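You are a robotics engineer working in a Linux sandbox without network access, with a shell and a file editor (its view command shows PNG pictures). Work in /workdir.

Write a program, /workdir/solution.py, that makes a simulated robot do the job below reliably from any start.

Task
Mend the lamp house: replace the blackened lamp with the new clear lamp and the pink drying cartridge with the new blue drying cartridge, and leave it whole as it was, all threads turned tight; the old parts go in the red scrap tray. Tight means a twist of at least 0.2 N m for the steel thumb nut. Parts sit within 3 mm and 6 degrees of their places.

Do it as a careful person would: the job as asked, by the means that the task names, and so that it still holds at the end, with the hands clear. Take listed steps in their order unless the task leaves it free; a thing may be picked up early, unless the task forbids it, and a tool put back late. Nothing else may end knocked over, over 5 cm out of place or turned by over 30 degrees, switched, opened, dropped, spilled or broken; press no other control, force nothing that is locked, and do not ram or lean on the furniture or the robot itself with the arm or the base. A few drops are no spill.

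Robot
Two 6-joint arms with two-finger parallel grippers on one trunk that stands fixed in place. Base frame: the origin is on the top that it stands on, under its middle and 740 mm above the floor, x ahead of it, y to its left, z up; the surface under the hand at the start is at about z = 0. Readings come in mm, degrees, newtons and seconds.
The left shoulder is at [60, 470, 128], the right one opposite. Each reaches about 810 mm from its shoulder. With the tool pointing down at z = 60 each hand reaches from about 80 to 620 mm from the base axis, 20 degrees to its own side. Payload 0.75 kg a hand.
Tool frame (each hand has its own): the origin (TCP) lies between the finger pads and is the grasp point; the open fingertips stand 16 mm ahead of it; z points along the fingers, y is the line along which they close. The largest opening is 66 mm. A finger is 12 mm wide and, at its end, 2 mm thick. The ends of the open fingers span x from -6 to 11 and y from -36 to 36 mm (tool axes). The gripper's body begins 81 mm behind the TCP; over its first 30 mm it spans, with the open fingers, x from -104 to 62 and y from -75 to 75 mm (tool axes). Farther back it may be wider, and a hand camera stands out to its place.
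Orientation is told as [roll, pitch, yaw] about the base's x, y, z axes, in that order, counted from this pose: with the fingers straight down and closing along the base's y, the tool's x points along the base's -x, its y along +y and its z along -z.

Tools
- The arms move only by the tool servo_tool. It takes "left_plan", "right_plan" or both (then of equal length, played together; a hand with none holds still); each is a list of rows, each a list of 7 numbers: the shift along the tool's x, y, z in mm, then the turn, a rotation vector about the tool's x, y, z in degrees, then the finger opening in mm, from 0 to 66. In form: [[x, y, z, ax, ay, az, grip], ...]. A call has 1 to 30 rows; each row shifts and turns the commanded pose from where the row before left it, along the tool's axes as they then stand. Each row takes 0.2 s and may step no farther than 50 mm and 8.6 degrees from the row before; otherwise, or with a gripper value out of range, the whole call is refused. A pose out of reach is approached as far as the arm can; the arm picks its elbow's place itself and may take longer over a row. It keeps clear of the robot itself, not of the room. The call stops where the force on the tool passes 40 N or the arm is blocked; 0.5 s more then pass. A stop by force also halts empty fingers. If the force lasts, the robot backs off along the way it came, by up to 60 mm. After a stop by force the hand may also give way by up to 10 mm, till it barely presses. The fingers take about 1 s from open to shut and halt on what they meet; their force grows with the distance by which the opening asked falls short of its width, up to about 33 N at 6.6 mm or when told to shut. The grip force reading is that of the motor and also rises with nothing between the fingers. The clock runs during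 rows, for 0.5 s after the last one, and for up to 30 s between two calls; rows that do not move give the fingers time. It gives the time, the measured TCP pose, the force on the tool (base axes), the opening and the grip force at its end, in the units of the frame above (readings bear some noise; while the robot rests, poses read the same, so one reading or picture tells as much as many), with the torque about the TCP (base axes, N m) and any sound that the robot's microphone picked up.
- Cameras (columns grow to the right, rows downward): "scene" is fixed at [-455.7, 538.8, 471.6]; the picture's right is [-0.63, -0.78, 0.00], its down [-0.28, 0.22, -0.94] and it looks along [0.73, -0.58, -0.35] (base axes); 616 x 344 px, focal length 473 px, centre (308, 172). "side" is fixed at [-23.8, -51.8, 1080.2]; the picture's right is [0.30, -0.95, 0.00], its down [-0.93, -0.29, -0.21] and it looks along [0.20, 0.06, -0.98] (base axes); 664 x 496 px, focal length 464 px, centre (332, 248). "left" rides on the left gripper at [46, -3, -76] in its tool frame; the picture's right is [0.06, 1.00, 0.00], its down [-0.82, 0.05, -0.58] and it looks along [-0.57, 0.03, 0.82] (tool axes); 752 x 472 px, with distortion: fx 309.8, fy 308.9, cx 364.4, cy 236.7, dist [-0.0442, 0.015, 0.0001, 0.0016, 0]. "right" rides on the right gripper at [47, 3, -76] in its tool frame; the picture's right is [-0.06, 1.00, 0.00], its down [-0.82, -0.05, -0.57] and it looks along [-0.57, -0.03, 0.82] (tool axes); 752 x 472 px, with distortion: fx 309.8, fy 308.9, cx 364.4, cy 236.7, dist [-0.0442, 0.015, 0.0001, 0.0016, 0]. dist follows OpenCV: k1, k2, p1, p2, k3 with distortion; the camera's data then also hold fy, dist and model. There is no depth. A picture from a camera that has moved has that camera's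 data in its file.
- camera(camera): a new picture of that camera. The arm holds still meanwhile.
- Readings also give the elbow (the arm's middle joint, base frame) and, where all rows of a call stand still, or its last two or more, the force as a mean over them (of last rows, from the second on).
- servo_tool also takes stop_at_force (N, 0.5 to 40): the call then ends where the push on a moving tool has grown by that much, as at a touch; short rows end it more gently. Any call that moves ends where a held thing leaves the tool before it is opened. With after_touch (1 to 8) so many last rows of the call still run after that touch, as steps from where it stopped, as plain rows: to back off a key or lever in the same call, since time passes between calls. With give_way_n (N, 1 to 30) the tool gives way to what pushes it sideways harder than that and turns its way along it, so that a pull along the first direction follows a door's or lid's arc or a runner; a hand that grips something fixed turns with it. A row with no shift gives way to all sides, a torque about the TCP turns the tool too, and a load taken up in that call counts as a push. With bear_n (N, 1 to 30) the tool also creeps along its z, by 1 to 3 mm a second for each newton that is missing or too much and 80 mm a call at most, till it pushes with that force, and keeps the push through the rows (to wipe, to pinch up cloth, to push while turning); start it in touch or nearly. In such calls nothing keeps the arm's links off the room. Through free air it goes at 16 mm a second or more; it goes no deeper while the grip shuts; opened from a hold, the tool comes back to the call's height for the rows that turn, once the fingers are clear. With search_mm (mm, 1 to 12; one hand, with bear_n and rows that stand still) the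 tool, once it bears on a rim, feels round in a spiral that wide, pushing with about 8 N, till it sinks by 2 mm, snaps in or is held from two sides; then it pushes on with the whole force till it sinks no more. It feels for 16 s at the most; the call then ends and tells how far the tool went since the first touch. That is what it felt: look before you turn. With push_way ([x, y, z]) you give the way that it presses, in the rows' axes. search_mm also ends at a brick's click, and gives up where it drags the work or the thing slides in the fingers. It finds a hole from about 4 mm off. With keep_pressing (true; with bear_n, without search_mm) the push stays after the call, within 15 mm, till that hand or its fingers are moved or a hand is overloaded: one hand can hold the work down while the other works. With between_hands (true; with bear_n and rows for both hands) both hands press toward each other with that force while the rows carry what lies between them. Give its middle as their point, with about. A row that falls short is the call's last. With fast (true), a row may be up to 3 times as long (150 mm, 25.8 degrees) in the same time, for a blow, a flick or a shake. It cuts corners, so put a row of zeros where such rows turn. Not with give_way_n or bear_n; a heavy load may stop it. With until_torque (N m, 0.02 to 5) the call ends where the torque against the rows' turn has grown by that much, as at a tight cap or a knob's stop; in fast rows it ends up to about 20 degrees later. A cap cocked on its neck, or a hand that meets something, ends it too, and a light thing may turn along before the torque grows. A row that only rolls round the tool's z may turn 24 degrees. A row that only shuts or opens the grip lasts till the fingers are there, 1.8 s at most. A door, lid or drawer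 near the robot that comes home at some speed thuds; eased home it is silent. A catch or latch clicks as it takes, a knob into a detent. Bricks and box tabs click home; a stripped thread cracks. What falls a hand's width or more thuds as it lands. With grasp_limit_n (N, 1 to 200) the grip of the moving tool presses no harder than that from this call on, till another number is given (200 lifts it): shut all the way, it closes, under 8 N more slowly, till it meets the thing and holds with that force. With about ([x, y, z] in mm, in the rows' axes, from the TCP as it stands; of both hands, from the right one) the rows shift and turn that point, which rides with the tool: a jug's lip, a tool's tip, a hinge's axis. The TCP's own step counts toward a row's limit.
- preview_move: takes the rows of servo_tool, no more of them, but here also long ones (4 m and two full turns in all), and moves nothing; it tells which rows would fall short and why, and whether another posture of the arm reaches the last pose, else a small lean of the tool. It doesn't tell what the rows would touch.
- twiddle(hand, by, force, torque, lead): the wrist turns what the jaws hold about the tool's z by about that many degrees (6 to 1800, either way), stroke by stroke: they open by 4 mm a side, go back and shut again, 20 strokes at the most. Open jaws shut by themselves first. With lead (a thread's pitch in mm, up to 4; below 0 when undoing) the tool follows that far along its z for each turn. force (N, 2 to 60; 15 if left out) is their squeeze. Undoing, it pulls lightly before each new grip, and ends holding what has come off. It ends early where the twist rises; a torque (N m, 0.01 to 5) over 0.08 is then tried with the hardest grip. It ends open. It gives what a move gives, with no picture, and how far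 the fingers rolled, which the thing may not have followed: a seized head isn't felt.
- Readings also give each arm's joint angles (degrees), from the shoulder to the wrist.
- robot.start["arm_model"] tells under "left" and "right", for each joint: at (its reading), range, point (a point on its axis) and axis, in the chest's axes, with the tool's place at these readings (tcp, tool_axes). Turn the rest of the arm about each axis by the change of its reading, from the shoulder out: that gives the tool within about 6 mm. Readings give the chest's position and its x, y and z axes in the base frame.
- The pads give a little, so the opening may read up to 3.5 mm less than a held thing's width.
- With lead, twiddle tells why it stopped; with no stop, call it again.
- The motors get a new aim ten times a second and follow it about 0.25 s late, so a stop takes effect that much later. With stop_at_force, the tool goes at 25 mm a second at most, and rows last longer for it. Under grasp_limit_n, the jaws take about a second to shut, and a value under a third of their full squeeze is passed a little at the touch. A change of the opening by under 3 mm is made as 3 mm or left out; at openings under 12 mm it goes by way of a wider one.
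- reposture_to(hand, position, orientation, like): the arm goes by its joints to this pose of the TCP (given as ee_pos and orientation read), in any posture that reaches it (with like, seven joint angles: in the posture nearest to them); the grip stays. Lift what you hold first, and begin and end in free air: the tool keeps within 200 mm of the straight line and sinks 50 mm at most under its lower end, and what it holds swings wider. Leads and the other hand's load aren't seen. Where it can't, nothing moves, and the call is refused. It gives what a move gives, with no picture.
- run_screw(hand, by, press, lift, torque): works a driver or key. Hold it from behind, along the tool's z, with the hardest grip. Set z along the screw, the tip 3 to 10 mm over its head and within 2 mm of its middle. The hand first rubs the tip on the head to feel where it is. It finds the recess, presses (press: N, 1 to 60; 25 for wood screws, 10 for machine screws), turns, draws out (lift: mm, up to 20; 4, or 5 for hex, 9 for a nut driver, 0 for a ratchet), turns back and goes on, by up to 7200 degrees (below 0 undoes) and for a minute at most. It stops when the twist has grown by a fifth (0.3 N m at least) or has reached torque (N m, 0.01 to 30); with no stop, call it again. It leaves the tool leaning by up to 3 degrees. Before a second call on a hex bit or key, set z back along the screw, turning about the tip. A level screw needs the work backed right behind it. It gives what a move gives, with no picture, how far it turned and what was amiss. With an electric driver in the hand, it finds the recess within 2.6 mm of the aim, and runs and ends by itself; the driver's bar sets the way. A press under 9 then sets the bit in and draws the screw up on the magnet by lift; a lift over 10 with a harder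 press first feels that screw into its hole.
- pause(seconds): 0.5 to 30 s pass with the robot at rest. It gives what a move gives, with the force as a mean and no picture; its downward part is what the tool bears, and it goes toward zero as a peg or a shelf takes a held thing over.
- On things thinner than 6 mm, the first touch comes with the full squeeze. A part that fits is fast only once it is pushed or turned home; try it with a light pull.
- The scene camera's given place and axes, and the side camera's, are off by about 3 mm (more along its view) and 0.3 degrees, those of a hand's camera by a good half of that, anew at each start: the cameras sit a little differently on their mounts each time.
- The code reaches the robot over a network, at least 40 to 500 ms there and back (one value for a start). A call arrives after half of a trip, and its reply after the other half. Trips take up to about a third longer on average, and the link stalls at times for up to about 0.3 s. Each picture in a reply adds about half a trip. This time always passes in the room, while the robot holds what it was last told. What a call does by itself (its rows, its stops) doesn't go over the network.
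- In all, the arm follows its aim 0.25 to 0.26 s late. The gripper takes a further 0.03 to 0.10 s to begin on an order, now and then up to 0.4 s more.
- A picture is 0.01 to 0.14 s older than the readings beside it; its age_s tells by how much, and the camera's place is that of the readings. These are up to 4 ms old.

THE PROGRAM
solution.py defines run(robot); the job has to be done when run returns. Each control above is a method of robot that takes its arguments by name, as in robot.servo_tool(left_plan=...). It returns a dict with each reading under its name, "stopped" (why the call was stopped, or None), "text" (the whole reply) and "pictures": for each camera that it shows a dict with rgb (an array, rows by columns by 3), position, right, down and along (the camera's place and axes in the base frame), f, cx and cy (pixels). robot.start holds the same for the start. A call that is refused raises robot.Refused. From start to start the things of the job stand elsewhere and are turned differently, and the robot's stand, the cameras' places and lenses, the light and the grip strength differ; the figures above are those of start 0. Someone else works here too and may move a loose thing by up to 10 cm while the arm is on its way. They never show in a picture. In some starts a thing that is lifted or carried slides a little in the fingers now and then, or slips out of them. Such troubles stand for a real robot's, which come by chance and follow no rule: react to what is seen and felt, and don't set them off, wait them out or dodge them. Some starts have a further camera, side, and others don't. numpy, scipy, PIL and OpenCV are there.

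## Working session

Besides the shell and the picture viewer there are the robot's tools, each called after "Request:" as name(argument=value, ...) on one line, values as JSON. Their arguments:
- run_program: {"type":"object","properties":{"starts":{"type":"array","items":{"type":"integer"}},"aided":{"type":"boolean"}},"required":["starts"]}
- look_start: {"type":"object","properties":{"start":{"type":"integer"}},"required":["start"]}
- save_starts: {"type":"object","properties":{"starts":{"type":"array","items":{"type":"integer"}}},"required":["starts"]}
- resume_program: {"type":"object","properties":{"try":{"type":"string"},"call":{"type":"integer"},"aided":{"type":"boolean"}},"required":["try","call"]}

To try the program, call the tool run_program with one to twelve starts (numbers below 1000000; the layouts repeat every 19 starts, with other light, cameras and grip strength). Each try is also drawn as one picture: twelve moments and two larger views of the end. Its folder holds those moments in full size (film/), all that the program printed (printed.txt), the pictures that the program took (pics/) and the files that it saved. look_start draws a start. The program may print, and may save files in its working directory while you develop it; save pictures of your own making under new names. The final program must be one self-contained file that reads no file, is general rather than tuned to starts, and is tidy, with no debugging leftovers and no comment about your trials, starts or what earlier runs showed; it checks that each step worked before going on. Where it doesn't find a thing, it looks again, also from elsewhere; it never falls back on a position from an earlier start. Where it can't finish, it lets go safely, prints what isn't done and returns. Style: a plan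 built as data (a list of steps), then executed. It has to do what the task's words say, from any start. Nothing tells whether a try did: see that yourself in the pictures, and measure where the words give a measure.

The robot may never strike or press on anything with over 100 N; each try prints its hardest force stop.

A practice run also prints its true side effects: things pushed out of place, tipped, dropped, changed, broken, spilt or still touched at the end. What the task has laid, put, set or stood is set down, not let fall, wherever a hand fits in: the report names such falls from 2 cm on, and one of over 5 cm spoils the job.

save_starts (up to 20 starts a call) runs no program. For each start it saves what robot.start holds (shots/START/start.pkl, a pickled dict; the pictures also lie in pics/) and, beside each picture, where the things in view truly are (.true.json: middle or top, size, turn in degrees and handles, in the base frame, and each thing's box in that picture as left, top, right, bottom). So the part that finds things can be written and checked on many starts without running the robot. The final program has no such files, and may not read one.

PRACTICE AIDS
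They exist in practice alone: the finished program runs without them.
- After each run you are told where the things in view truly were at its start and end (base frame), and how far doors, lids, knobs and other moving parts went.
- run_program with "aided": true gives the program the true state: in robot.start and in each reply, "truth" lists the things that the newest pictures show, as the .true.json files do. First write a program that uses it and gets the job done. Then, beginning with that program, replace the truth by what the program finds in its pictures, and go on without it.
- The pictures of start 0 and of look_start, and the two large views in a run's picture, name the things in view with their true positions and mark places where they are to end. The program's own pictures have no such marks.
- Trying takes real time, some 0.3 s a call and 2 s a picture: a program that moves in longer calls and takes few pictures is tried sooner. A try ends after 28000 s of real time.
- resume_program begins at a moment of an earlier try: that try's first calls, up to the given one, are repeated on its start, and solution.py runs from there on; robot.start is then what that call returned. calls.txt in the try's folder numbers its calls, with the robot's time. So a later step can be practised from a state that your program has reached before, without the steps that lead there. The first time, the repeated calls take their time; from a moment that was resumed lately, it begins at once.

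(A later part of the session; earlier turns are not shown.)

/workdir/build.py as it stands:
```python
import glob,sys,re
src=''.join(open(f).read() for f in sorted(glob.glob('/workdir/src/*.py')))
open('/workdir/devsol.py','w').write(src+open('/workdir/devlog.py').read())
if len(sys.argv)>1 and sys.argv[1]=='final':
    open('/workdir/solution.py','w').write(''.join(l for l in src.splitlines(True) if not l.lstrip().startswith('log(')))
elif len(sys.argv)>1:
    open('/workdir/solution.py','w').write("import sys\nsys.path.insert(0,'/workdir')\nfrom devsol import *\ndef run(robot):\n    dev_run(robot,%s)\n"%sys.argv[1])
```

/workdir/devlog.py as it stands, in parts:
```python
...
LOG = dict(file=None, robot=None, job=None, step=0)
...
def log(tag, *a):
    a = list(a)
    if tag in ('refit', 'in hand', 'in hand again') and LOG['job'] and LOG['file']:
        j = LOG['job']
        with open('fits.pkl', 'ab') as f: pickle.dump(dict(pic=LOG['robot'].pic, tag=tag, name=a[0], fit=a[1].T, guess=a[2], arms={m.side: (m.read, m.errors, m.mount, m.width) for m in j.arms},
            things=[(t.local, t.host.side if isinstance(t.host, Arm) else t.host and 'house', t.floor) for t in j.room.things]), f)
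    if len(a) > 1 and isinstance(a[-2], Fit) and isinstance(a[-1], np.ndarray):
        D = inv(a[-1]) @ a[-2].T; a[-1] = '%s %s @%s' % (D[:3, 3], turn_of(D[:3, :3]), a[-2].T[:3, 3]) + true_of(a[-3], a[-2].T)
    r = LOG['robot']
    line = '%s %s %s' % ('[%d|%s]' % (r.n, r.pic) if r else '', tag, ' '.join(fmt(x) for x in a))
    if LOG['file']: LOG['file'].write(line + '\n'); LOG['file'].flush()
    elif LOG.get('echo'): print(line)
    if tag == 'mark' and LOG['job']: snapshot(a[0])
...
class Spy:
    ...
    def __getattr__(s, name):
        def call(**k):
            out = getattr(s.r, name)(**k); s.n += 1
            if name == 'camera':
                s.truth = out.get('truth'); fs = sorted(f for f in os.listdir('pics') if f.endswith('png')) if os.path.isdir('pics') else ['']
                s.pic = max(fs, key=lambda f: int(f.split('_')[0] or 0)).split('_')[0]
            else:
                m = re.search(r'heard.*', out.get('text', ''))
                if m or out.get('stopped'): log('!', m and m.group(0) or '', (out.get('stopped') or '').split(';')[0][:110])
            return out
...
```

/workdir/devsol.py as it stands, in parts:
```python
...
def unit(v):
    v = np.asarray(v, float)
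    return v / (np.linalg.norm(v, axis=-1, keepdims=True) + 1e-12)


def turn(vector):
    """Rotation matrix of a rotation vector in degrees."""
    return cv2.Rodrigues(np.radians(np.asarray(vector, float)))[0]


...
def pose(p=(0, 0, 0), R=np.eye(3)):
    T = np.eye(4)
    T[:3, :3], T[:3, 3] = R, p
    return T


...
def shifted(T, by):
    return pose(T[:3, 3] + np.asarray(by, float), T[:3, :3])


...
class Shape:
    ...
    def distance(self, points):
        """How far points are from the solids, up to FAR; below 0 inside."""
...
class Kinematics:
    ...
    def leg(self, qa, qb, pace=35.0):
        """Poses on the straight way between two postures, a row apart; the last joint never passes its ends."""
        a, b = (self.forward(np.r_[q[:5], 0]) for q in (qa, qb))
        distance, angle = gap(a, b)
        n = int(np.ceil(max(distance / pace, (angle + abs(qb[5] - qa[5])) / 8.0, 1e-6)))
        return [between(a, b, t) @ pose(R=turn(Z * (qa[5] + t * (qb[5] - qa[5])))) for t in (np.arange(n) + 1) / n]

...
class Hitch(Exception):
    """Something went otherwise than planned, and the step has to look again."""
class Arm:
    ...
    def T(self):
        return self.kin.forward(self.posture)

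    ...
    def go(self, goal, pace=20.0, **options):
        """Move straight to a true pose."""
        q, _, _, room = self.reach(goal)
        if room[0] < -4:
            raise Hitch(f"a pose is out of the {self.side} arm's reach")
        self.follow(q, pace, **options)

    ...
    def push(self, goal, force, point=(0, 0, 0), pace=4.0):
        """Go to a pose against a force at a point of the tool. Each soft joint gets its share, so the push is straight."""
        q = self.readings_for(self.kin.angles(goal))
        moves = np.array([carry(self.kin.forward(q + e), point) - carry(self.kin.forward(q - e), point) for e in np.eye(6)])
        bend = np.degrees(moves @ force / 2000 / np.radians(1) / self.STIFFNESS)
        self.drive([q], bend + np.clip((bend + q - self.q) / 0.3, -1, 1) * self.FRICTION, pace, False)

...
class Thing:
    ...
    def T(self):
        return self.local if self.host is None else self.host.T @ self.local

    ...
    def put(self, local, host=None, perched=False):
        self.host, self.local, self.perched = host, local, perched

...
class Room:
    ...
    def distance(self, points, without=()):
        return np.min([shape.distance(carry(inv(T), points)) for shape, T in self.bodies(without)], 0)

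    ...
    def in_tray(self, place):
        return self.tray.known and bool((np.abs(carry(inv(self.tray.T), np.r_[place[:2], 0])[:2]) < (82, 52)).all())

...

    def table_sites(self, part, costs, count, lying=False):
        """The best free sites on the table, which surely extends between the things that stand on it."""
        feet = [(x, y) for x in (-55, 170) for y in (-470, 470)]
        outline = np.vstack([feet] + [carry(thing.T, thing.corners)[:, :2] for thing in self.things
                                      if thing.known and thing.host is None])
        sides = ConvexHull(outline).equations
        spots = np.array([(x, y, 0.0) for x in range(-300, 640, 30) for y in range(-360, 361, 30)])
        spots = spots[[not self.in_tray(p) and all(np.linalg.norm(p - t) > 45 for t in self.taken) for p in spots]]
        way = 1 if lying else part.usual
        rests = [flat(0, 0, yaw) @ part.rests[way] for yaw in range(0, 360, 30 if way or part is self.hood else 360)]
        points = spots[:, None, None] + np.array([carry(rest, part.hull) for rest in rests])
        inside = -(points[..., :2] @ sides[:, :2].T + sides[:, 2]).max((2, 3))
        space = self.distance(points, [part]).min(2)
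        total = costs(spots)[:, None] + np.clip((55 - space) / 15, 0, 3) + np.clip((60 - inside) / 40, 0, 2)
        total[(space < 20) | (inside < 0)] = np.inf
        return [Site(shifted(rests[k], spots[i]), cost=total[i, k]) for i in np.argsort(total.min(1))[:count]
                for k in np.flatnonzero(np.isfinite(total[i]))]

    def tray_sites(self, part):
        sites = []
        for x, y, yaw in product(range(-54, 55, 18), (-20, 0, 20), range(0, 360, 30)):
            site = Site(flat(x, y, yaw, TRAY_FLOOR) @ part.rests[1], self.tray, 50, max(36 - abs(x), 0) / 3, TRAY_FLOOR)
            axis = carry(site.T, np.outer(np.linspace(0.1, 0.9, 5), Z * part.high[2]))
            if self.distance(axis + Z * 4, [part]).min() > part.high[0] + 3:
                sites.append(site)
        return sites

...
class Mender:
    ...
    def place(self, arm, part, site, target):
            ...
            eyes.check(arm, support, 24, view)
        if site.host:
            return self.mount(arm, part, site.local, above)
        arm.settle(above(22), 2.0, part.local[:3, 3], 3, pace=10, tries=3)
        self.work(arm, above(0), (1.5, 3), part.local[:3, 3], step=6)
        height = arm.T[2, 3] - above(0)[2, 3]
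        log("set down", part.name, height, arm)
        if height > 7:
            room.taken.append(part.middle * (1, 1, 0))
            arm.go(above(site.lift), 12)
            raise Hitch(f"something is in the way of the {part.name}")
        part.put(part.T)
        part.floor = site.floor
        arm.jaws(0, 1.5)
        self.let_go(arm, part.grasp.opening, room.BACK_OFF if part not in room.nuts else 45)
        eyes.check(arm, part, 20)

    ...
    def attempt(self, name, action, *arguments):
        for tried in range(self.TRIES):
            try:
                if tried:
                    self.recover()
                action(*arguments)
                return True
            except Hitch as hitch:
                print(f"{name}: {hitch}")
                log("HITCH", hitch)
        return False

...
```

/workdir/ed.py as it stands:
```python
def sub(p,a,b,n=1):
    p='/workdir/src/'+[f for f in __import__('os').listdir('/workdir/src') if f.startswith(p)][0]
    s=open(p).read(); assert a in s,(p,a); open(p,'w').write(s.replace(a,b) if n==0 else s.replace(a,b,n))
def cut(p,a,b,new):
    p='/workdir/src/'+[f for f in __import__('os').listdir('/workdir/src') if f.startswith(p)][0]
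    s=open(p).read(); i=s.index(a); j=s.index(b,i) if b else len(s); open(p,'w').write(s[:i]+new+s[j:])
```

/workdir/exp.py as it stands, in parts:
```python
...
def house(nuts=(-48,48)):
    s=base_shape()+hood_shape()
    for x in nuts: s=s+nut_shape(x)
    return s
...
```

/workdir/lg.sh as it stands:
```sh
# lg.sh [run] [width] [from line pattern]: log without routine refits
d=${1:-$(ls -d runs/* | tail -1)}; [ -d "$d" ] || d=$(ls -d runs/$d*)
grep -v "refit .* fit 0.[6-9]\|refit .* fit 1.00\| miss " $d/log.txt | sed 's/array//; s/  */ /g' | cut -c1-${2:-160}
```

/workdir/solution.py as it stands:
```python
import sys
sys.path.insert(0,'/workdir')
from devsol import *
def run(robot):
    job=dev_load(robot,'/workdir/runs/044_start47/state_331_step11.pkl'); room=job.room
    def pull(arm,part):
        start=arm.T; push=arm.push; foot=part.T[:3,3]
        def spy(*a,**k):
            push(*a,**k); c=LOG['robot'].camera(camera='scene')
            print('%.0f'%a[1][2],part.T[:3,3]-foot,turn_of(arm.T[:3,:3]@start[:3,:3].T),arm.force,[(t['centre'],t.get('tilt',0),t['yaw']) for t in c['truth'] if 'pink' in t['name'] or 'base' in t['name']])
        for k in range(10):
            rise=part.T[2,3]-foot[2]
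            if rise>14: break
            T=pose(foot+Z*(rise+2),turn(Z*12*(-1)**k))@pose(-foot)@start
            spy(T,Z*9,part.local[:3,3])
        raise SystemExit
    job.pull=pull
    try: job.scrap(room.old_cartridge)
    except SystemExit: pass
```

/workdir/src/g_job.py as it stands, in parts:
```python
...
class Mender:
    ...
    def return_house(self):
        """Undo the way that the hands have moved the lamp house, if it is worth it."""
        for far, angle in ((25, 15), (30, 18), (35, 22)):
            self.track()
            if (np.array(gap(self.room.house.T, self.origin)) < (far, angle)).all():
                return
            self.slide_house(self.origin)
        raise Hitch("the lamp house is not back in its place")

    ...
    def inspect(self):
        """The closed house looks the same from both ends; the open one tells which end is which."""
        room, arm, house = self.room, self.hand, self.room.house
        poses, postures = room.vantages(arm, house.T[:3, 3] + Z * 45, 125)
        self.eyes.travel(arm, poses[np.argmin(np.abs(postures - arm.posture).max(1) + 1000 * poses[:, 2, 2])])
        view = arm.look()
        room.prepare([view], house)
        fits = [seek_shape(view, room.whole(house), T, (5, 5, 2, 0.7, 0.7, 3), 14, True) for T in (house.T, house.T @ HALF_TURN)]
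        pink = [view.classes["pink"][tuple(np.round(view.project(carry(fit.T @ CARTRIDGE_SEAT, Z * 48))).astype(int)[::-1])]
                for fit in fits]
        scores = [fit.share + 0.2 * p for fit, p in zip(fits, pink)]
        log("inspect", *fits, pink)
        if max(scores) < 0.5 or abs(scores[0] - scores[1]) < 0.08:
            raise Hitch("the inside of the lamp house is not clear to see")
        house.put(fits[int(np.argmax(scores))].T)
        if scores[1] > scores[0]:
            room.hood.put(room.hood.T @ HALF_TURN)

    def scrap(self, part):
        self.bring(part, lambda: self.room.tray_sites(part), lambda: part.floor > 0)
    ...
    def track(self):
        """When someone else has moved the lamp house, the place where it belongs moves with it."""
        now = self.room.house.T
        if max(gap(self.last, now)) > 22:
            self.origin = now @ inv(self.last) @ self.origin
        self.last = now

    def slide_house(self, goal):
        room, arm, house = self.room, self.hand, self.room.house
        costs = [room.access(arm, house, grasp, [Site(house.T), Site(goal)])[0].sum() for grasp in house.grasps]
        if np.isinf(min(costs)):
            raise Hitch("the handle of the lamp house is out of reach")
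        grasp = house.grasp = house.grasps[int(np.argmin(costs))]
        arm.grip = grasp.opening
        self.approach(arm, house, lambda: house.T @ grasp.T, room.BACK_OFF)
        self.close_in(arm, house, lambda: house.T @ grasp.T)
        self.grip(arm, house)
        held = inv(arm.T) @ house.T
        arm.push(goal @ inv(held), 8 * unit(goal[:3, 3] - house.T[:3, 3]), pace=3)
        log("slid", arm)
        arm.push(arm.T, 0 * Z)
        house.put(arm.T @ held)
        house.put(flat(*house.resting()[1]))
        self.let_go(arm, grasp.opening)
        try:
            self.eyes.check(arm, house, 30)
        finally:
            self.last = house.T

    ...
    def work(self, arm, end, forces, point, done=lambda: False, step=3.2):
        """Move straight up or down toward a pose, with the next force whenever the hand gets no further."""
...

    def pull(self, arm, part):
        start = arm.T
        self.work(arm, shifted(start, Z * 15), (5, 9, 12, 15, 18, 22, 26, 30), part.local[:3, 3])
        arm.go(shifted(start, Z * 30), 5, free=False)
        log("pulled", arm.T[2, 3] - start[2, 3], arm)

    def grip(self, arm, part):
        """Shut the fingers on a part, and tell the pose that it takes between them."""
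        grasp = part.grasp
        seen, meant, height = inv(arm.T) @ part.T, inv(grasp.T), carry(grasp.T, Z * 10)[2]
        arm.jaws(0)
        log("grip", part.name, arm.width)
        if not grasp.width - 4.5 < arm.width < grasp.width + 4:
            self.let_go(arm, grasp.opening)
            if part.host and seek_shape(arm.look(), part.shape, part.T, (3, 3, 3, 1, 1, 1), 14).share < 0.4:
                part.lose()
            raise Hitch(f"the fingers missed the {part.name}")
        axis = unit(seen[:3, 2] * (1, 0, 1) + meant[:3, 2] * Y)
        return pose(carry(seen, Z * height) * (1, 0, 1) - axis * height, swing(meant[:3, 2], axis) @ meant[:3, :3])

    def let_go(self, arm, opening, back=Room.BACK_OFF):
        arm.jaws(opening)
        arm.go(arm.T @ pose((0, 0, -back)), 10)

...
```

```bash
cd /workdir && python3 - <<'E'
from ed import *
sub('c','(angle + abs(qb[5] - qa[5])) / 8.0, 1e-6)','(angle + abs(qb[5] - qa[5])) / min(pace, 8.0), 1e-6)')
cut('g','    def pull(self, arm, part):','    def grip(self, arm, part):','''    def pull(self, arm, part):
        """Draw a part out of its socket. A tight one is twisted to and fro, as a hard pull would lift the lamp house."""
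        start, foot, point = arm.T, part.T[:3, 3], part.local[:3, 3]
        self.work(arm, shifted(start, Z * 15), (5, 9), point)
        for stroke in range(18):
            rise = part.T[2, 3] - foot[2]
            if rise > 14:
                return arm.go(shifted(start, Z * max(rise, 30)), 5)
            twisted = pose(foot + Z * (rise + 2), turn(Z * 8 * (-1) ** stroke)) @ pose(-foot) @ start
            arm.push(twisted, Z * (9 + 3 * (stroke // 3)), point, 2)
            log("twist", stroke, part.T[:3, 3] - foot, arm)
            if arm.stopped:
                break
        arm.push(arm.T, 0 * Z)
        part.put(pose(np.r_[self.room.seats[part][:2, 3], part.T[2, 3]]), self.room.house)
        self.let_go(arm, part.grasp.opening)
        raise Hitch(f"the {part.name} does not come out")

''')
sub('g','''        if scores[1] > scores[0]:
            room.hood.put(room.hood.T @ HALF_TURN)
''','''        if scores[1] > scores[0]:
            room.hood.put(room.hood.T @ HALF_TURN)
            self.origin, self.last = self.origin @ HALF_TURN, self.last @ HALF_TURN
''')
sub('g','''        for far, angle in ((25, 15), (30, 18), (35, 22)):
            self.track()
            if (np.array(gap(self.room.house.T, self.origin)) < (far, angle)).all():
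                return
            self.slide_house(self.origin)
''','''        house = self.room.house
        for allowed in (28, 32, 38):
            self.track()
            if gap(house.T, self.origin)[0] < allowed:
                return
            self.slide_house(pose(self.origin[:3, 3], house.T[:3, :3]))
''')
sub('g','8 * unit(goal[:3, 3] - house.T[:3, 3]), pace=3)','10 * unit(goal[:3, 3] - house.T[:3, 3]), pace=3)')
E
grep -n "def pick" -A24 src/g_job.py
```

```text
179:    def pick(self, arm, part, grasp, tool):
180-        room, eyes = self.room, self.eyes
181-        seated = part.host is room.house
182-        screwed = seated and part in room.nuts
183-        watched = room.house if seated else part
184-        hold = inv(part.T) @ (self.over_nut(part.T, self.sweep(part.T)[1]) if screwed else tool)
185-        lift = room.own_site(part).lift
186-        arm.grip, part.grasp = grasp.opening, grasp
187-        self.approach(arm, part, lambda: part.T @ hold, 40 if part in room.nuts else room.BACK_OFF)
188-        if screwed:
189-            held = self.unscrew(part)
190-        else:
191-            self.close_in(arm, watched, lambda: part.T @ hold)
192-            held = self.grip(arm, part)
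193-        start = pose(np.r_[arm.T[:2, 3], (part.T @ hold)[2, 3]], arm.T[:3, :3])
194-        part.put(held, arm)
195-        part.floor = 0.0
196-        if seated and not part.stands:
197-            self.pull(arm, part)
198-        arm.go(shifted(start, Z * lift), 12)
199-        eyes.in_hand(arm, part)
200-
201-    def approach(self, arm, part, goal, back):
202-        """Come up to a part along the fingers, with two looks on the way."""
203-        watched = part.host or part
```

```bash
cd /workdir && python3 - <<'E'
from ed import *
cut('g','    def pull(self, arm, part):','    def grip(self, arm, part):','''    def pull(self, arm, part):
        """Draw a part out of its socket. A tight one is twisted to and fro, as a hard pull would lift the lamp house."""
        start, foot, point = arm.T, part.T[:3, 3], part.local[:3, 3]
        self.work(arm, shifted(start, Z * 15), (5, 9), point)
        for stroke in range(18):
            if part.T[2, 3] - foot[2] > 13:
                arm.go(shifted(start, Z * 30), 5, free=False)
            rise = part.T[2, 3] - foot[2]
            if rise > 20 or arm.stopped:
                break
            twisted = pose(foot + Z * (rise + 2), turn(Z * 8 * (-1) ** stroke)) @ pose(-foot) @ start
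            arm.push(twisted, Z * (9 + 3 * (stroke // 3)), point, 2)
            log("twist", stroke, part.T[:3, 3] - foot, arm)
        return part.T[2, 3] - foot[2] > 20

''')
sub('g','''        part.put(held, arm)
        part.floor = 0.0
        if seated and not part.stands:
            self.pull(arm, part)
''','''        seat, part.floor = part.local, 0.0
        part.put(held, arm)
        if seated and not part.stands and not self.pull(arm, part):
            arm.push(arm.T, 0 * Z)
            part.put(seat, room.house)
            self.let_go(arm, grasp.opening)
            raise Hitch(f"the {part.name} does not come out")
''')
s=open('devlog.py').read()
s=s.replace("""                s.pic = max(""","""                if LOG['step'] == 13 and s.truth and k['camera'] == 'side': log('TRUTH', [(t['centre'][2], t.get('tilt', 0)) for t in s.truth if 'blue' in t['name'] or 'clear' in t['name']])
                s.pic = max(""")
open('devlog.py','w').write(s)
E
python3 build.py "state='/workdir/runs/044_start47/state_331_step11.pkl',stop=12"
```

```text
(no output)
```

Request:
resume_program(try="runs/044_start47", call=331, aided=true)

```text
start 47: the program ran to its end; ended at 700 s after 34 calls; force stops 0; side effects: none; picture: runs/049_start47/film.png
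truly, at the start (base frame, mm): lamp house base middle [212.0, 113.0, 52.0], turned -113.0 degrees; lamp hood middle [217.0, 111.0, 75.0], turned -113.0 degrees; blue drying cartridge middle [270.0, -38.0, 10.0], turned -99.0 degrees; clear lamp middle [149.0, -28.0, 14.0], turned 108.0 degrees; steel thumb nut middle [235.0, 155.0, 104.0], turned -113.0 degrees; steel thumb nut middle [198.0, 67.0, 104.0], turned -113.0 degrees; lamp scrap top [80.0, -240.0, 4.0], turned -90.0 degrees; leaflet middle [435.0, 13.0, 133.0], turned -92.0 degrees; spares holder middle [230.0, -240.0, 10.0], turned -90.0 degrees; red scrap tray middle [80.0, -240.0, 15.0], turned -90.0 degrees
truly, at the end (base frame, mm): lamp house base middle [196.0, 117.0, 52.0], turned -120.0 degrees; lamp hood middle [22.0, 211.0, 45.0], turned -90.0 degrees; blue drying cartridge middle [270.0, -38.0, 10.0], turned -99.0 degrees; clear lamp middle [209.0, 129.0, 59.0], turned -130.0 degrees; steel thumb nut middle [262.0, 243.0, 9.0], turned 150.0 degrees; steel thumb nut middle [201.0, 273.0, 9.0], turned -139.0 degrees; blackened lamp middle [90.0, -201.0, 18.0], turned -176.0 degrees; pink drying cartridge middle [79.0, -275.0, 14.0], turned 0.0 degrees; lamp scrap top [80.0, -239.0, 4.0], turned -90.0 degrees; red scrap tray middle [80.0, -239.0, 15.0], turned -90.0 degrees; spares holder middle [230.0, -240.0, 10.0], turned -90.0 degrees; leaflet middle [435.0, 13.0, 133.0], turned -92.0 degrees
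calls 365 wall 64 cpu 5
```

```bash
cd /workdir && bash lg.sh 049 150 | head -20
```

```text
[331|] STEP 11 put the pink cartridge in the tray cpu 0 wall 0
[333|380] plan pink cartridge right g55 c0.3->[ 82. -302. 14.]T 7.92
[336|383] approach 16.28 2.88
[343|389] grip pink cartridge 18.60
[344|389] work 5 14.84 p[200.9 90. 69.4] w18.6 F[ 1.4 2. -12.7] M[0.32, 0.14, 0.23] 
[345|389] work 9 14.50 p[201.2 89.9 69.7] w18.6 F[ 0.5 2.6 -14. ] M[-0.13, 0.28, 0.06] 
[346|389] twist 0 [0.4 1.1 1.2] p[201.8 90.4 70.4] w18.6 F[ -1.1 5. -10.4] M[-0.21, 0.07, -0.25] 
[347|389] twist 1 [-7.5 -0.3 3.7] p[192.6 90.5 72.9] w18.6 F[ -2.9 -13.1 -6.2] M[-0.09, 0.36, 0.27] 
[348|389] twist 2 [-6.4 3.5 4.7] p[195.2 92.5 73.9] w18.6 F[ -1.7 10.1 -11.3] M[-0.09, 0.07, -0.22] 
[349|389] twist 3 [ 5.1 8.6 35.3] p[203.8 97.4 104.1] w18.2 F[ 0.1 -7.7 2.2] M[0.0, 0.09, 0.07] 
[352|400] in hand pink cartridge fit 0.63/69 [ 0.3 -0.1 -6. ] [-0. 1.1 0. ] @[205.3 93.6 103.9] T:err[ 9.1 -3.5 -6.1] tilt 0.7/4
[354|402] in hand pink cartridge fit 0.73/80 [ 1.7 -0.2 6.2] [ 0. -2.3 -0. ] @[ 82.8 -290.5 66. ] T:err[ 2.1 -1.6 1.7] tilt 90.6/93
[356|402] work 1.50 17.01 p[ 81.5 -262.8 38.2] w18.2 F[-0.4 0.8 0.1] M[0.0, 0.04, 0.04] 
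[357|402] work 1.50 11.40 p[ 81.7 -261.7 32.6] w18.2 F[0.7 1. 3. ] M[-0.08, 0.04, 0.08] 
[358|402] work 1.50 6.31 p[ 81.4 -262.9 27.5] w18.2 F[-0.6 0.1 2.2] M[-0.09, 0.02, 0.0] 
[359|402] work 1.50 1.35 p[ 81.6 -262.4 22.4] w18.2 F[-0.2 -0.5 1.8] M[-0.1, 0.01, 0.03] 
[360|402] work 1.50 1.05 p[ 81.6 -262.5 22.1] w18.2 F[-0.8 -0.1 7.3] M[-0.08, -0.07, 0.03] 
[361|402] work 3 1.05 p[ 81.6 -262.5 22.1] w18.2 F[-0.8 0.7 7.1] M[-0.03, -0.07, 0.05] 
[361|402] set down pink cartridge 1.02 p[ 81.6 -262.5 22.1] w18.2 F[-0.8 0.7 7.1] M[-0.03, -0.07, 0.05] 
```

```bash
cd /workdir && python3 - <<'E'
from ed import *
sub('g','except Hitch as hitch:','except (Hitch, ValueError, cv2.error) as hitch:')
sub('e','''            if self.distance(axis + Z * 4, [part]).min() > part.high[0] + 3:
''','''            if self.distance(axis + Z * 4, [part]).min() > part.high[0] + 3 and not self.is_taken(axis[2]):
''')
sub('e','''not self.in_tray(p) and all(np.linalg.norm(p - t) > 45 for t in self.taken) for p in spots''','''not self.in_tray(p) and not self.is_taken(p) for p in spots''')
sub('e','''    def table_sites(self''','''    def is_taken(self, spot):
        """Whether something unseen was felt to be in the way there."""
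        return any(np.hypot(*(spot - other)[:2]) < 45 for other in self.taken)

    def table_sites(self''')
sub('g','room.taken.append(part.middle * (1, 1, 0))','room.taken.append(part.middle)')
s=open('devlog.py').read()
s=s.replace("""    a = list(a)
""","""    a = list(a)
    if tag == 'HITCH' and not isinstance(a[0], Hitch):
        import traceback; print(''.join(traceback.format_exception(a[0])[-4:]))
""",1)
open('devlog.py','w').write(s)
E
python3 build.py ""; python3 t3.py 5
```

```text
5 l0S(180,270) | l0S(270,240) | l0S(30,210) | r46T | r90L(226,-84) l46u | l55uT | r66 | l0 | l0 | l0 | rows 499 17s
```

Request:
run_program(starts=[45,49,50,52,53,54,55,65,67,58,62,63], aided=true)

```text
start 45: the program ran to its end; ended at 1780 s after 649 calls; force stops 1, the hardest at 40 N; side effects: none; picture: runs/050_start45/film.png
truly, at the start (base frame, mm): lamp house base middle [28.0, -171.0, 52.0], turned 73.0 degrees; lamp hood middle [24.0, -170.0, 75.0], turned 73.0 degrees; blue drying cartridge middle [117.0, 8.0, 10.0], turned -109.0 degrees; clear lamp middle [-109.0, 11.0, 14.0], turned -116.0 degrees; steel thumb nut middle [10.0, -216.0, 104.0], turned 73.0 degrees; steel thumb nut middle [37.0, -124.0, 104.0], turned 73.0 degrees; lamp scrap top [70.0, 240.0, 4.0], turned 90.0 degrees
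truly, at the end (base frame, mm): lamp house base middle [17.0, -239.0, 52.0], turned 66.0 degrees; lamp hood middle [12.0, -236.0, 75.0], turned 66.0 degrees; blue drying cartridge middle [22.0, -217.0, 54.0], turned 66.0 degrees; clear lamp middle [6.0, -252.0, 59.0], turned 67.0 degrees; steel thumb nut middle [-7.0, -281.0, 104.0], turned 169.0 degrees; steel thumb nut middle [32.0, -193.0, 104.0], turned -97.0 degrees; blackened lamp middle [67.0, 200.0, 18.0], turned -171.0 degrees; pink drying cartridge middle [72.0, 269.0, 14.0], turned 0.0 degrees; lamp scrap top [69.0, 233.0, 4.0], turned 90.0 degrees; red scrap tray middle [69.0, 233.0, 15.0], turned 90.0 degrees
put the blackened lamp in the tray: the left arm was stopped: stopped in row 6 (left hand): the force on the tool passed its limit at 40 N (the readings are from after the stop); the commanded pose is now the measured one
put the blackened lamp in the tray: the lamp house is not where it was
DONE
calls 649 wall 2634 cpu 189

start 49: the program did not end by itself; ended at 93 s after 29 calls; force stops 0; side effects: none; picture: runs/050_start49/film.png
truly, at the start (base frame, mm): lamp house base middle [459.0, -74.0, 52.0], turned 55.0 degrees; lamp hood middle [455.0, -71.0, 75.0], turned 55.0 degrees; blue drying cartridge middle [222.0, 245.0, 10.0], turned -103.0 degrees; clear lamp middle [424.0, 88.0, 14.0], turned 28.0 degrees; steel thumb nut middle [427.0, -110.0, 104.0], turned 55.0 degrees; steel thumb nut middle [483.0, -32.0, 104.0], turned 55.0 degrees; lamp scrap top [470.0, 240.0, 4.0], turned 90.0 degrees; leaflet middle [186.0, -118.0, 133.0], turned 86.0 degrees; spares holder middle [320.0, 240.0, 10.0], turned 90.0 degrees; red scrap tray middle [470.0,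 240.0, 15.0], turned 90.0 degrees
truly, at the end (base frame, mm): lamp house base middle [459.0, -74.0, 52.0], turned 55.0 degrees; lamp hood middle [455.0, -71.0, 75.0], turned 55.0 degrees; blue drying cartridge middle [222.0, 245.0, 10.0], turned -103.0 degrees; clear lamp middle [424.0, 88.0, 14.0], turned 28.0 degrees; steel thumb nut middle [427.0, -110.0, 104.0], turned 55.0 degrees; steel thumb nut middle [483.0, -32.0, 104.0], turned 55.0 degrees; lamp scrap top [470.0, 240.0, 4.0], turned 90.0 degrees; leaflet middle [186.0, -118.0, 133.0], turned 86.0 degrees; spares holder middle [320.0, 240.0, 10.0], turned 90.0 degrees; red scrap tray middle [470.0, 240.0, 15.0], turned 90.0 degrees

start 50: the program ran to its end; ended at 1465 s after 676 calls; force stops 0; side effects: none; picture: runs/050_start50/film.png
truly, at the start (base frame, mm): lamp house base middle [166.0, 124.0, 52.0], turned -105.0 degrees; lamp hood middle [171.0, 123.0, 75.0], turned -105.0 degrees; blue drying cartridge middle [151.0, -98.0, 10.0], turned 12.0 degrees; clear lamp middle [235.0, -35.0, 14.0], turned 66.0 degrees; steel thumb nut middle [184.0, 169.0, 104.0], turned -105.0 degrees; steel thumb nut middle [158.0, 76.0, 104.0], turned -105.0 degrees; lamp scrap top [80.0, -240.0, 4.0], turned -90.0 degrees; leaflet middle [437.0, 98.0, 133.0], turned -88.0 degrees; spares holder middle [230.0, -240.0, 10.0], turned -90.0 degrees; red scrap tray middle [80.0, -240.0, 15.0], turned -90.0 degrees
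truly, at the end (base frame, mm): lamp house base middle [155.0, 134.0, 52.0], turned -108.0 degrees; lamp hood middle [160.0, 132.0, 75.0], turned -108.0 degrees; steel thumb nut middle [144.0, 87.0, 104.0], turned 23.0 degrees; steel thumb nut middle [175.0, 178.0, 104.0], turned -22.0 degrees; blackened lamp middle [91.0, -201.0, 18.0], turned -179.0 degrees; pink drying cartridge middle [77.0, -278.0, 14.0], turned -90.0 degrees; lamp scrap top [80.0, -235.0, 4.0], turned -90.0 degrees; spares holder middle [230.0, -240.0, 10.0], turned -90.0 degrees; red scrap tray middle [80.0, -235.0, 15.0], turned -90.0 degrees
DONE
calls 676 wall 2407 cpu 195

start 52: the program did not end by itself; ended at 86 s after 29 calls; force stops 0; side effects: none; picture: runs/050_start52/film.png
truly, at the start (base frame, mm): lamp house base middle [81.0, 188.0, 52.0], turned -19.0 degrees; lamp hood middle [82.0, 193.0, 75.0], turned -19.0 degrees; blue drying cartridge middle [172.0, -78.0, 10.0], turned 97.0 degrees; clear lamp middle [234.0, -24.0, 14.0], turned 80.0 degrees; steel thumb nut middle [37.0, 209.0, 104.0], turned -19.0 degrees; steel thumb nut middle [128.0, 177.0, 104.0], turned -19.0 degrees; lamp scrap top [30.0, -240.0, 4.0], turned -90.0 degrees; spares holder middle [180.0, -240.0, 10.0], turned -90.0 degrees; leaflet middle [389.0, -890.0, 133.0], turned -90.0 degrees
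truly, at the end (base frame, mm): lamp house base middle [81.0, 188.0, 52.0], turned -19.0 degrees; lamp hood middle [82.0, 193.0, 75.0], turned -19.0 degrees; blue drying cartridge middle [172.0, -78.0, 10.0], turned 97.0 degrees; clear lamp middle [234.0, -24.0, 14.0], turned 80.0 degrees; steel thumb nut middle [37.0, 209.0, 104.0], turned -19.0 degrees; steel thumb nut middle [128.0, 177.0, 104.0], turned -19.0 degrees; lamp scrap top [30.0, -240.0, 4.0], turned -90.0 degrees; red scrap tray middle [30.0, -240.0, 15.0], turned -90.0 degrees; spares holder middle [180.0, -240.0, 10.0], turned -90.0 degrees

start 53: the program ran to its end; ended at 1382 s after 655 calls; force stops 0; side effects: none; picture: runs/050_start53/film.png
truly, at the start (base frame, mm): lamp house base middle [152.0, 45.0, 52.0], turned -75.0 degrees; lamp hood middle [157.0, 46.0, 75.0], turned -75.0 degrees; blue drying cartridge middle [118.0, -113.0, 10.0], turned -4.0 degrees; clear lamp middle [361.0, -214.0, 14.0], turned -57.0 degrees; steel thumb nut middle [145.0, 93.0, 104.0], turned -75.0 degrees; steel thumb nut middle [169.0, 0.0, 104.0], turned -75.0 degrees; lamp scrap top [80.0, -240.0, 4.0], turned -90.0 degrees; leaflet middle [448.0, 81.0, 133.0], turned -74.0 degrees; spares holder middle [230.0, -240.0, 10.0], turned -90.0 degrees; red scrap tray middle [80.0, -240.0, 15.0], turned -90.0 degrees
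truly, at the end (base frame, mm): lamp house base middle [152.0, 45.0, 52.0], turned -76.0 degrees; lamp hood middle [157.0, 46.0, 75.0], turned -76.0 degrees; steel thumb nut middle [168.0, 0.0, 104.0], turned 4.0 degrees; steel thumb nut middle [145.0, 93.0, 104.0], turned 41.0 degrees; blackened lamp middle [79.0, -273.0, 18.0], turned 101.0 degrees; pink drying cartridge middle [81.0, -205.0, 14.0], turned 89.0 degrees; lamp scrap top [80.0, -240.0, 4.0], turned -90.0 degrees; spares holder middle [230.0, -240.0, 10.0], turned -90.0 degrees; red scrap tray middle [80.0, -240.0, 15.0], turned -90.0 degrees
DONE
calls 655 wall 2321 cpu 187

start 54: the program ran to its end; ended at 1715 s after 670 calls; force stops 0; side effects: none; picture: runs/050_start54/film.png
truly, at the start (base frame, mm): lamp house base middle [140.0, 56.0, 52.0], turned -83.0 degrees; lamp hood middle [145.0, 56.0, 75.0], turned -83.0 degrees; blue drying cartridge middle [125.0, -90.0, 10.0], turned -146.0 degrees; clear lamp middle [238.0, -306.0, 14.0], turned -166.0 degrees; steel thumb nut middle [139.0, 104.0, 104.0], turned -83.0 degrees; steel thumb nut middle [151.0, 9.0, 104.0], turned -83.0 degrees; lamp scrap top [30.0, -240.0, 4.0], turned -90.0 degrees; leaflet middle [392.0, 37.0, 133.0], turned -104.0 degrees; spares holder middle [180.0, -240.0, 10.0], turned -90.0 degrees; red scrap tray middle [30.0, -240.0, 15.0], turned -90.0 degrees
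truly, at the end (base frame, mm): lamp house base middle [138.0, 56.0, 52.0], turned -81.0 degrees; lamp hood middle [143.0, 57.0, 75.0], turned -81.0 degrees; steel thumb nut middle [150.0, 9.0, 104.0], turned 24.0 degrees; steel thumb nut middle [136.0, 104.0, 104.0], turned 31.0 degrees; blackened lamp middle [28.0, -210.0, 18.0], turned -99.0 degrees; pink drying cartridge middle [9.0, -295.0, 14.0], turned 120.0 degrees; lamp scrap top [31.0, -244.0, 4.0], turned -90.0 degrees; spares holder middle [180.0, -240.0, 10.0], turned -90.0 degrees; red scrap tray middle [31.0, -244.0, 15.0], turned -90.0 degrees
DONE
calls 670 wall 2659 cpu 188

start 55: the program did not end by itself; ended at 82 s after 29 calls; force stops 0; side effects: none; picture: runs/050_start55/film.png
truly, at the start (base frame, mm): lamp house base middle [142.0, 55.0, 52.0], turned -100.0 degrees; lamp hood middle [147.0, 54.0, 75.0], turned -100.0 degrees; blue drying cartridge middle [275.0, -144.0, 10.0], turned 106.0 degrees; clear lamp middle [262.0, -52.0, 14.0], turned 1.0 degrees; steel thumb nut middle [155.0, 101.0, 104.0], turned -100.0 degrees; steel thumb nut middle [138.0, 7.0, 104.0], turned -100.0 degrees; lamp scrap top [30.0, -240.0, 4.0], turned -90.0 degrees; leaflet middle [413.0, 112.0, 133.0], turned -88.0 degrees; spares holder middle [180.0, -240.0, 10.0], turned -90.0 degrees; red scrap tray middle [30.0, -240.0, 15.0], turned -90.0 degrees
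truly, at the end (base frame, mm): lamp house base middle [142.0, 55.0, 52.0], turned -100.0 degrees; lamp hood middle [147.0, 54.0, 75.0], turned -100.0 degrees; blue drying cartridge middle [275.0, -144.0, 10.0], turned 106.0 degrees; clear lamp middle [262.0, -52.0, 14.0], turned 1.0 degrees; steel thumb nut middle [155.0, 101.0, 104.0], turned -100.0 degrees; steel thumb nut middle [138.0, 7.0, 104.0], turned -100.0 degrees; lamp scrap top [30.0, -240.0, 4.0], turned -90.0 degrees; red scrap tray middle [30.0, -240.0, 15.0], turned -90.0 degrees; spares holder middle [180.0, -240.0, 10.0], turned -90.0 degrees; leaflet middle [413.0, 112.0, 133.0], turned -88.0 degrees

start 65: the program ran to its end; ended at 482 s after 191 calls; force stops 0; side effects: none; picture: runs/050_start65/film.png
truly, at the start (base frame, mm): lamp house base middle [45.0, 164.0, 52.0], turned -49.0 degrees; lamp hood middle [48.0, 167.0, 75.0], turned -49.0 degrees; blue drying cartridge middle [129.0, 3.0, 10.0], turned -142.0 degrees; clear lamp middle [290.0, 19.0, 14.0], turned 14.0 degrees; steel thumb nut middle [17.0, 203.0, 104.0], turned -49.0 degrees; steel thumb nut middle [80.0, 131.0, 104.0], turned -49.0 degrees; lamp scrap top [30.0, -240.0, 4.0], turned -90.0 degrees; spares holder middle [180.0, -240.0, 10.0], turned -90.0 degrees; leaflet middle [389.0, -890.0, 133.0], turned -90.0 degrees; leaflet middle [434.0, 50.0, 133.0], turned -90.0 degrees
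truly, at the end (base frame, mm): lamp house base middle [45.0, 164.0, 52.0], turned -49.0 degrees; lamp hood middle [48.0, 167.0, 75.0], turned -49.0 degrees; blue drying cartridge middle [129.0, 3.0, 10.0], turned -142.0 degrees; clear lamp middle [290.0, 19.0, 14.0], turned 14.0 degrees; steel thumb nut middle [17.0, 203.0, 104.0], turned -49.0 degrees; steel thumb nut middle [80.0, 131.0, 104.0], turned -49.0 degrees; lamp scrap top [30.0, -240.0, 4.0], turned -90.0 degrees; leaflet middle [518.0, 69.0, 133.0], turned -106.0 degrees; collection rack middle [170.0, -860.0, 48.0], turned -90.0 degrees; leaflet middle [389.0, -890.0, 133.0], turned -90.0 degrees
find the things: no free way for the right arm
calibrate the left arm: the left hand does not see its landmarks
calibrate the left arm: the left hand does not see its landmarks
calibrate the left arm: the left hand does not see its landmarks
calibrate the left arm: the left hand does not see its landmarks
calibrate the left arm: the left hand does not see its landmarks
calibrate the left arm: the left hand does not see its landmarks
calibrate the left arm: the left hand does not see its landmarks
calibrate the left arm: the left hand does not see its landmarks
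FAILED 2 calibrate the left arm
calls 191 wall 1200 cpu 152

start 67: the program ran to its end; ended at 519 s after 195 calls; force stops 0; side effects: none; picture: runs/050_start67/film.png
truly, at the start (base frame, mm): lamp house base middle [59.0, 188.0, 52.0], turned -100.0 degrees; lamp hood middle [64.0, 187.0, 75.0], turned -100.0 degrees; blue drying cartridge middle [158.0, 32.0, 10.0], turned -149.0 degrees; clear lamp middle [342.0, -182.0, 14.0], turned 7.0 degrees; steel thumb nut middle [72.0, 234.0, 104.0], turned -100.0 degrees; steel thumb nut middle [55.0, 140.0, 104.0], turned -100.0 degrees; lamp scrap top [30.0, -240.0, 4.0], turned -90.0 degrees; spares holder middle [180.0, -240.0, 10.0], turned -90.0 degrees; leaflet middle [367.0, 124.0, 133.0], turned -106.0 degrees; leaflet middle [389.0, -890.0, 133.0], turned -90.0 degrees
truly, at the end (base frame, mm): lamp house base middle [59.0, 188.0, 52.0], turned -100.0 degrees; lamp hood middle [64.0, 187.0, 75.0], turned -100.0 degrees; blue drying cartridge middle [158.0, 32.0, 10.0], turned -149.0 degrees; clear lamp middle [342.0, -182.0, 14.0], turned 7.0 degrees; steel thumb nut middle [72.0, 234.0, 104.0], turned -100.0 degrees; steel thumb nut middle [55.0, 140.0, 104.0], turned -100.0 degrees; lamp scrap top [30.0, -240.0, 4.0], turned -90.0 degrees; leaflet middle [367.0, 124.0, 133.0], turned -106.0 degrees; collection rack middle [170.0, -860.0, 48.0], turned -90.0 degrees; leaflet middle [389.0, -890.0, 133.0], turned -90.0 degrees; manifold lid middle [30.0, -870.0, 24.0], turned -90.0 degrees
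find the things: no free way for the right arm
calibrate the left arm: the left hand does not see its landmarks
calibrate the left arm: the left hand does not see its landmarks
calibrate the left arm: the left hand does not see its landmarks
calibrate the left arm: the left hand does not see its landmarks
calibrate the left arm: the left hand does not see its landmarks
calibrate the left arm: the left hand does not see its landmarks
calibrate the left arm: the left hand does not see its landmarks
calibrate the left arm: the left hand does not see its landmarks
FAILED 2 calibrate the left arm
calls 195 wall 1215 cpu 167

start 58: the program ran to its end; ended at 1812 s after 749 calls; force stops 0; side effects: none; picture: runs/050_start58/film.png
truly, at the start (base frame, mm): lamp house base middle [185.0, 109.0, 52.0], turned -24.0 degrees; lamp hood middle [188.0, 114.0, 75.0], turned -24.0 degrees; blue drying cartridge middle [63.0, -77.0, 10.0], turned -68.0 degrees; clear lamp middle [159.0, -95.0, 14.0], turned 153.0 degrees; steel thumb nut middle [144.0, 133.0, 104.0], turned -24.0 degrees; steel thumb nut middle [231.0, 95.0, 104.0], turned -24.0 degrees; lamp scrap top [80.0, -240.0, 4.0], turned -90.0 degrees; leaflet middle [437.0, -71.0, 133.0], turned -88.0 degrees; spares holder middle [230.0, -240.0, 10.0], turned -90.0 degrees; red scrap tray middle [80.0, -240.0, 15.0], turned -90.0 degrees
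truly, at the end (base frame, mm): lamp house base middle [203.0, 143.0, 52.0], turned -5.0 degrees; lamp hood middle [204.0, 147.0, 75.0], turned -5.0 degrees; steel thumb nut middle [251.0, 143.0, 104.0], turned 153.0 degrees; steel thumb nut middle [155.0, 152.0, 104.0], turned 103.0 degrees; blackened lamp middle [56.0, -217.0, 18.0], turned -33.0 degrees; pink drying cartridge middle [100.0, -274.0, 14.0], turned 30.0 degrees; lamp scrap top [80.0, -239.0, 4.0], turned -90.0 degrees; spares holder middle [230.0, -240.0, 10.0], turned -90.0 degrees; red scrap tray middle [80.0, -239.0, 15.0], turned -90.0 degrees
DONE
calls 749 wall 2845 cpu 205

start 62: the program did not end by itself; ended at 80 s after 29 calls; force stops 0; side effects: none; picture: runs/050_start62/film.png
truly, at the start (base frame, mm): lamp house base middle [167.0, 101.0, 52.0], turned -129.0 degrees; lamp hood middle [170.0, 98.0, 75.0], turned -129.0 degrees; blue drying cartridge middle [127.0, -155.0, 10.0], turned 87.0 degrees; clear lamp middle [276.0, -67.0, 14.0], turned 124.0 degrees; steel thumb nut middle [201.0, 135.0, 104.0], turned -129.0 degrees; steel thumb nut middle [141.0, 60.0, 104.0], turned -129.0 degrees; lamp scrap top [30.0, -240.0, 4.0], turned -90.0 degrees; leaflet middle [431.0, -30.0, 133.0], turned -87.0 degrees; spares holder middle [180.0, -240.0, 10.0], turned -90.0 degrees; red scrap tray middle [30.0, -240.0, 15.0], turned -90.0 degrees
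truly, at the end (base frame, mm): lamp house base middle [167.0, 101.0, 52.0], turned -129.0 degrees; lamp hood middle [170.0, 98.0, 75.0], turned -129.0 degrees; blue drying cartridge middle [127.0, -155.0, 10.0], turned 87.0 degrees; clear lamp middle [276.0, -67.0, 14.0], turned 124.0 degrees; steel thumb nut middle [201.0, 135.0, 104.0], turned -129.0 degrees; steel thumb nut middle [141.0, 60.0, 104.0], turned -129.0 degrees; lamp scrap top [30.0, -240.0, 4.0], turned -90.0 degrees; red scrap tray middle [30.0, -240.0, 15.0], turned -90.0 degrees; spares holder middle [180.0, -240.0, 10.0], turned -90.0 degrees

start 63: the simulator could not run this start; take another
```

```bash
cd /workdir; free -m; cat /sys/fs/cgroup/memory.max /sys/fs/cgroup/memory.events 2>/dev/null; for s in 49 52 55 62; do echo == $s; cat runs/050_start$s/printed.txt | tail -3; tail -3 runs/050_start$s/log.txt | cut -c1-120; ls -la --time-style=full-iso runs/050_start$s/log.txt runs/050_start$s/state_0_step0.pkl runs/050_start$s/film.png | cut -c30-; done; grep STEP runs/050_start50/log.txt | head -4; bash lg.sh runs/050_start65 130 | head -34
```

```text
               total        used        free      shared  buff/cache   available
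Mem:            3984         326        3715          13         134        3658
Swap:              0           0           0
== 49
[29|039] search tray 0 None 0.00
[29|039] sight right lamp house fit 0.00/0 [0. 0. 0.] [0. 0. 0.] @[461.4 -76.6   0. ]
[29|039] search lamp house 0 None 0.00
896 1970-01-01 00:00:00.000000000 +0000 runs/050_start49/film.png
284 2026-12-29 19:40:51.874695505 +0000 runs/050_start49/log.txt
498 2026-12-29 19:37:01.134705362 +0000 runs/050_start49/state_0_step0.pkl
== 52
[29|039] errors [ 0.6 -0.3 -0.3 -2.5  1.1 -0.1 -0.1 -0. ] [-0.6  0.8 -1.  -0.7  1.9  2.  -0.3  0. ]
[29|039] sight right lamp house fit 0.83/434 [ 1.1 -1.5 -5. ] [ 0.5 -0.   0.1] @[ 78.2 193.7  -5. ]
[29|039] errors [ 0.6 -0.4 -0.2 -2.5  1.1 -0.1 -0.2 -0. ] [-0.5  0.1 -0.5 -0.9  1.7  2.2 -0.1  0. ]
051 1970-01-01 00:00:00.000000000 +0000 runs/050_start52/film.png
752 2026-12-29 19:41:01.626695088 +0000 runs/050_start52/log.txt
486 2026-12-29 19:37:02.600087403 +0000 runs/050_start52/state_0_step0.pkl
== 55
[29|040] errors [-0.2  0.1 -0.1  0.7 -1.4  2.8  0.   0. ] [-1.2  0.6  0.   1.3 -0.  -2.6 -0.3  0. ]
[29|040] sight right lamp house fit 0.88/121 [  8.8  -1.2 -11.3] [-1.   0.6  0.3] @[153.5  61.8 -11.3]
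[29|040] errors [-0.1 -0.1  0.3  0.7 -1.6  2.9  0.   0. ] [-1.1  0.6  0.   1.3 -0.  -2.5 -0.3  0. ]
755 1970-01-01 00:00:00.000000000 +0000 runs/050_start55/film.png
956 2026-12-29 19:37:43.646703546 +0000 runs/050_start55/log.txt
501 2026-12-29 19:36:30.867081198 +0000 runs/050_start55/state_0_step0.pkl
== 62
[29|040] sight right lamp house fit 0.71/84 [ 0.4 -0.7 -0.1] [-0.4  0.4 -0.5] @[173.5  99.4  -0.1]
[29|040] errors [ 1.1 -0.1 -0.  -0.9  1.1  2.4  0.3 -0.1] [-1.1  0.3 -0.9  3.7 -0.7 -2.  -0.2  0. ]
[29|040] search leaflet 0 [434.7 -26.8 273.6] 3.22
617 1970-01-01 00:00:00.000000000 +0000 runs/050_start62/film.png
241 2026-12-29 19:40:46.662695727 +0000 runs/050_start62/log.txt
496 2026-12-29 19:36:30.474706672 +0000 runs/050_start62/state_0_step0.pkl
[0|] STEP 0 raise the hands cpu 0 wall 0
[6|007] STEP 1 find the things cpu 0 wall 7
[29|039] STEP 2 calibrate the left arm cpu 108 wall 837
[40|056] STEP 3 calibrate the right arm cpu 113 wall 879
[0|] STEP 0 raise the hands cpu 0 wall 0
[6|007] STEP 1 find the things cpu 0 wall 5
[10|012] search tray 0 None 0.00
[10|012] search lamp house 0 [ 37.7 180.5 132.6] 0.81
[10|012] sight left lamp house fit 0.78/493 [-0.1 -0.1 5.2] [ 1.2 -1.6 0.1] @[ 40.7 177.8 5.2]
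[10|012] errors [-0.2 -0. -0. 1.7 -1. 0. -0. -0. ] [ 0. 0. -0. -0. -0. 0. -0. -0.]
[12|014] search tray 0 [367.1 291.2 69.4] -0.07
[12|014] sight left lamp house fit 0.81/404 [ 3.2 2.2 -2.8] [-0.2 0.1 -0.1] @[ 53. 173.2 -2.8]
[12|014] errors [-0.2 0.5 -0.9 1.7 -0.6 -0.9 0.1 -0.1] [-0. 0. -0. -0. -0. 0. -0. -0.]
[15|018] search tray 0 None 0.00
[15|018] sight left lamp house fit 0.96/619 [-3. -0.9 1.5] [-0. 0.3 0. ] @[ 57.3 165.7 1.5]
[15|018] errors [-0.2 0.9 -1. 1.4 -0.8 -1.1 -0. -0. ] [ 0. -0. -0. -0. -0. 0. 0. 0.]
[18|022] search tray 0 [ 37.4 -225.2 90.4] 0.83
[18|022] sight left tray fit 0.90/212 [-17.4 0.1 1.5] [ 0.5 -1.3 -0. ] @[ 34.9 -243.4 1.5]
[18|022] errors [-0.2 0.8 -0.8 1.5 -0.9 -1.2 -0.1 -0. ] [-0. -0. -0. -0. -0. -0. 0. -0.]
[18|022] sight left lamp house fit 0.94/630 [ 2.2 2.4 -0.5] [ 0.5 -0.3 0. ] @[ 52.1 164.8 -0.5]
[18|022] errors [-0.3 0.4 -0.5 1.6 -0.9 -1.1 -0. -0. ] [-0. 0. 0. 0. -0. -0. -0. 0.]
[21|027] search tray 0 [ 38.6 -210.2 -0.9] 0.70
[21|027] sight right tray fit 0.75/133 [15. 3. 18.3] [ 0.3 2. -0.1] @[ 59.3 -211.9 18.3]
[21|027] errors [-4.2 0.3 -0.4 1.6 -0.9 -1. -0. -0. ] [ 14.7 3.6 3.4 23.4 -6.2 -48.2 0.3 0.2]
[21|027] sight right lamp house fit 0.00/0 [0. 0. 0.] [0. 0. 0.] @[ 33.5 168.2 0. ]
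[21|027] search lamp house 0 None 0.00
[23|030] sight right tray fit 0.15/18 [ -0. -18.4 -22.1] [-0.8 3.8 -3.1] @[ 4.7 -241.2 -22.1]
[23|030] search tray 0 None 0.00
[23|030] sight right lamp house fit 0.00/0 [0. 0. 0.] [0. 0. 0.] @[ 33.5 168.2 0. ]
[23|030] search lamp house 0 None 0.00
[23|030] HITCH no free way for the right arm
[28|036] sight left tray fit 0.00/0 [0. 0. 0.] [0. 0. 0.] @[ -13.6 -239.8 0. ]
[28|036] search tray 0 None 0.00
[28|036] sight left lamp house fit 0.80/517 [ 1.4 0.7 -0.2] [ 0.3 -0.1 0. ] @[ 32.1 168.9 -0.2]
[28|036] errors [-4.3 0.4 -0.4 1.6 -0.9 -1.1 -0. 0. ] [ 14.7 3.6 3.4 23.4 -6.2 -48.3 0.3 0.2]
[30|038] sight left tray fit 0.00/0 [0. 0. 0.] [0. 0. 0.] @[ -13.3 -240. 0. ]
[30|038] search tray 0 None 0.00
[30|038] sight left lamp house fit 0.81/352 [ 0.4 1.5 -0.8] [ 0.3 -0.2 -0.4] @[ 32. 167.6 -0.8]
```

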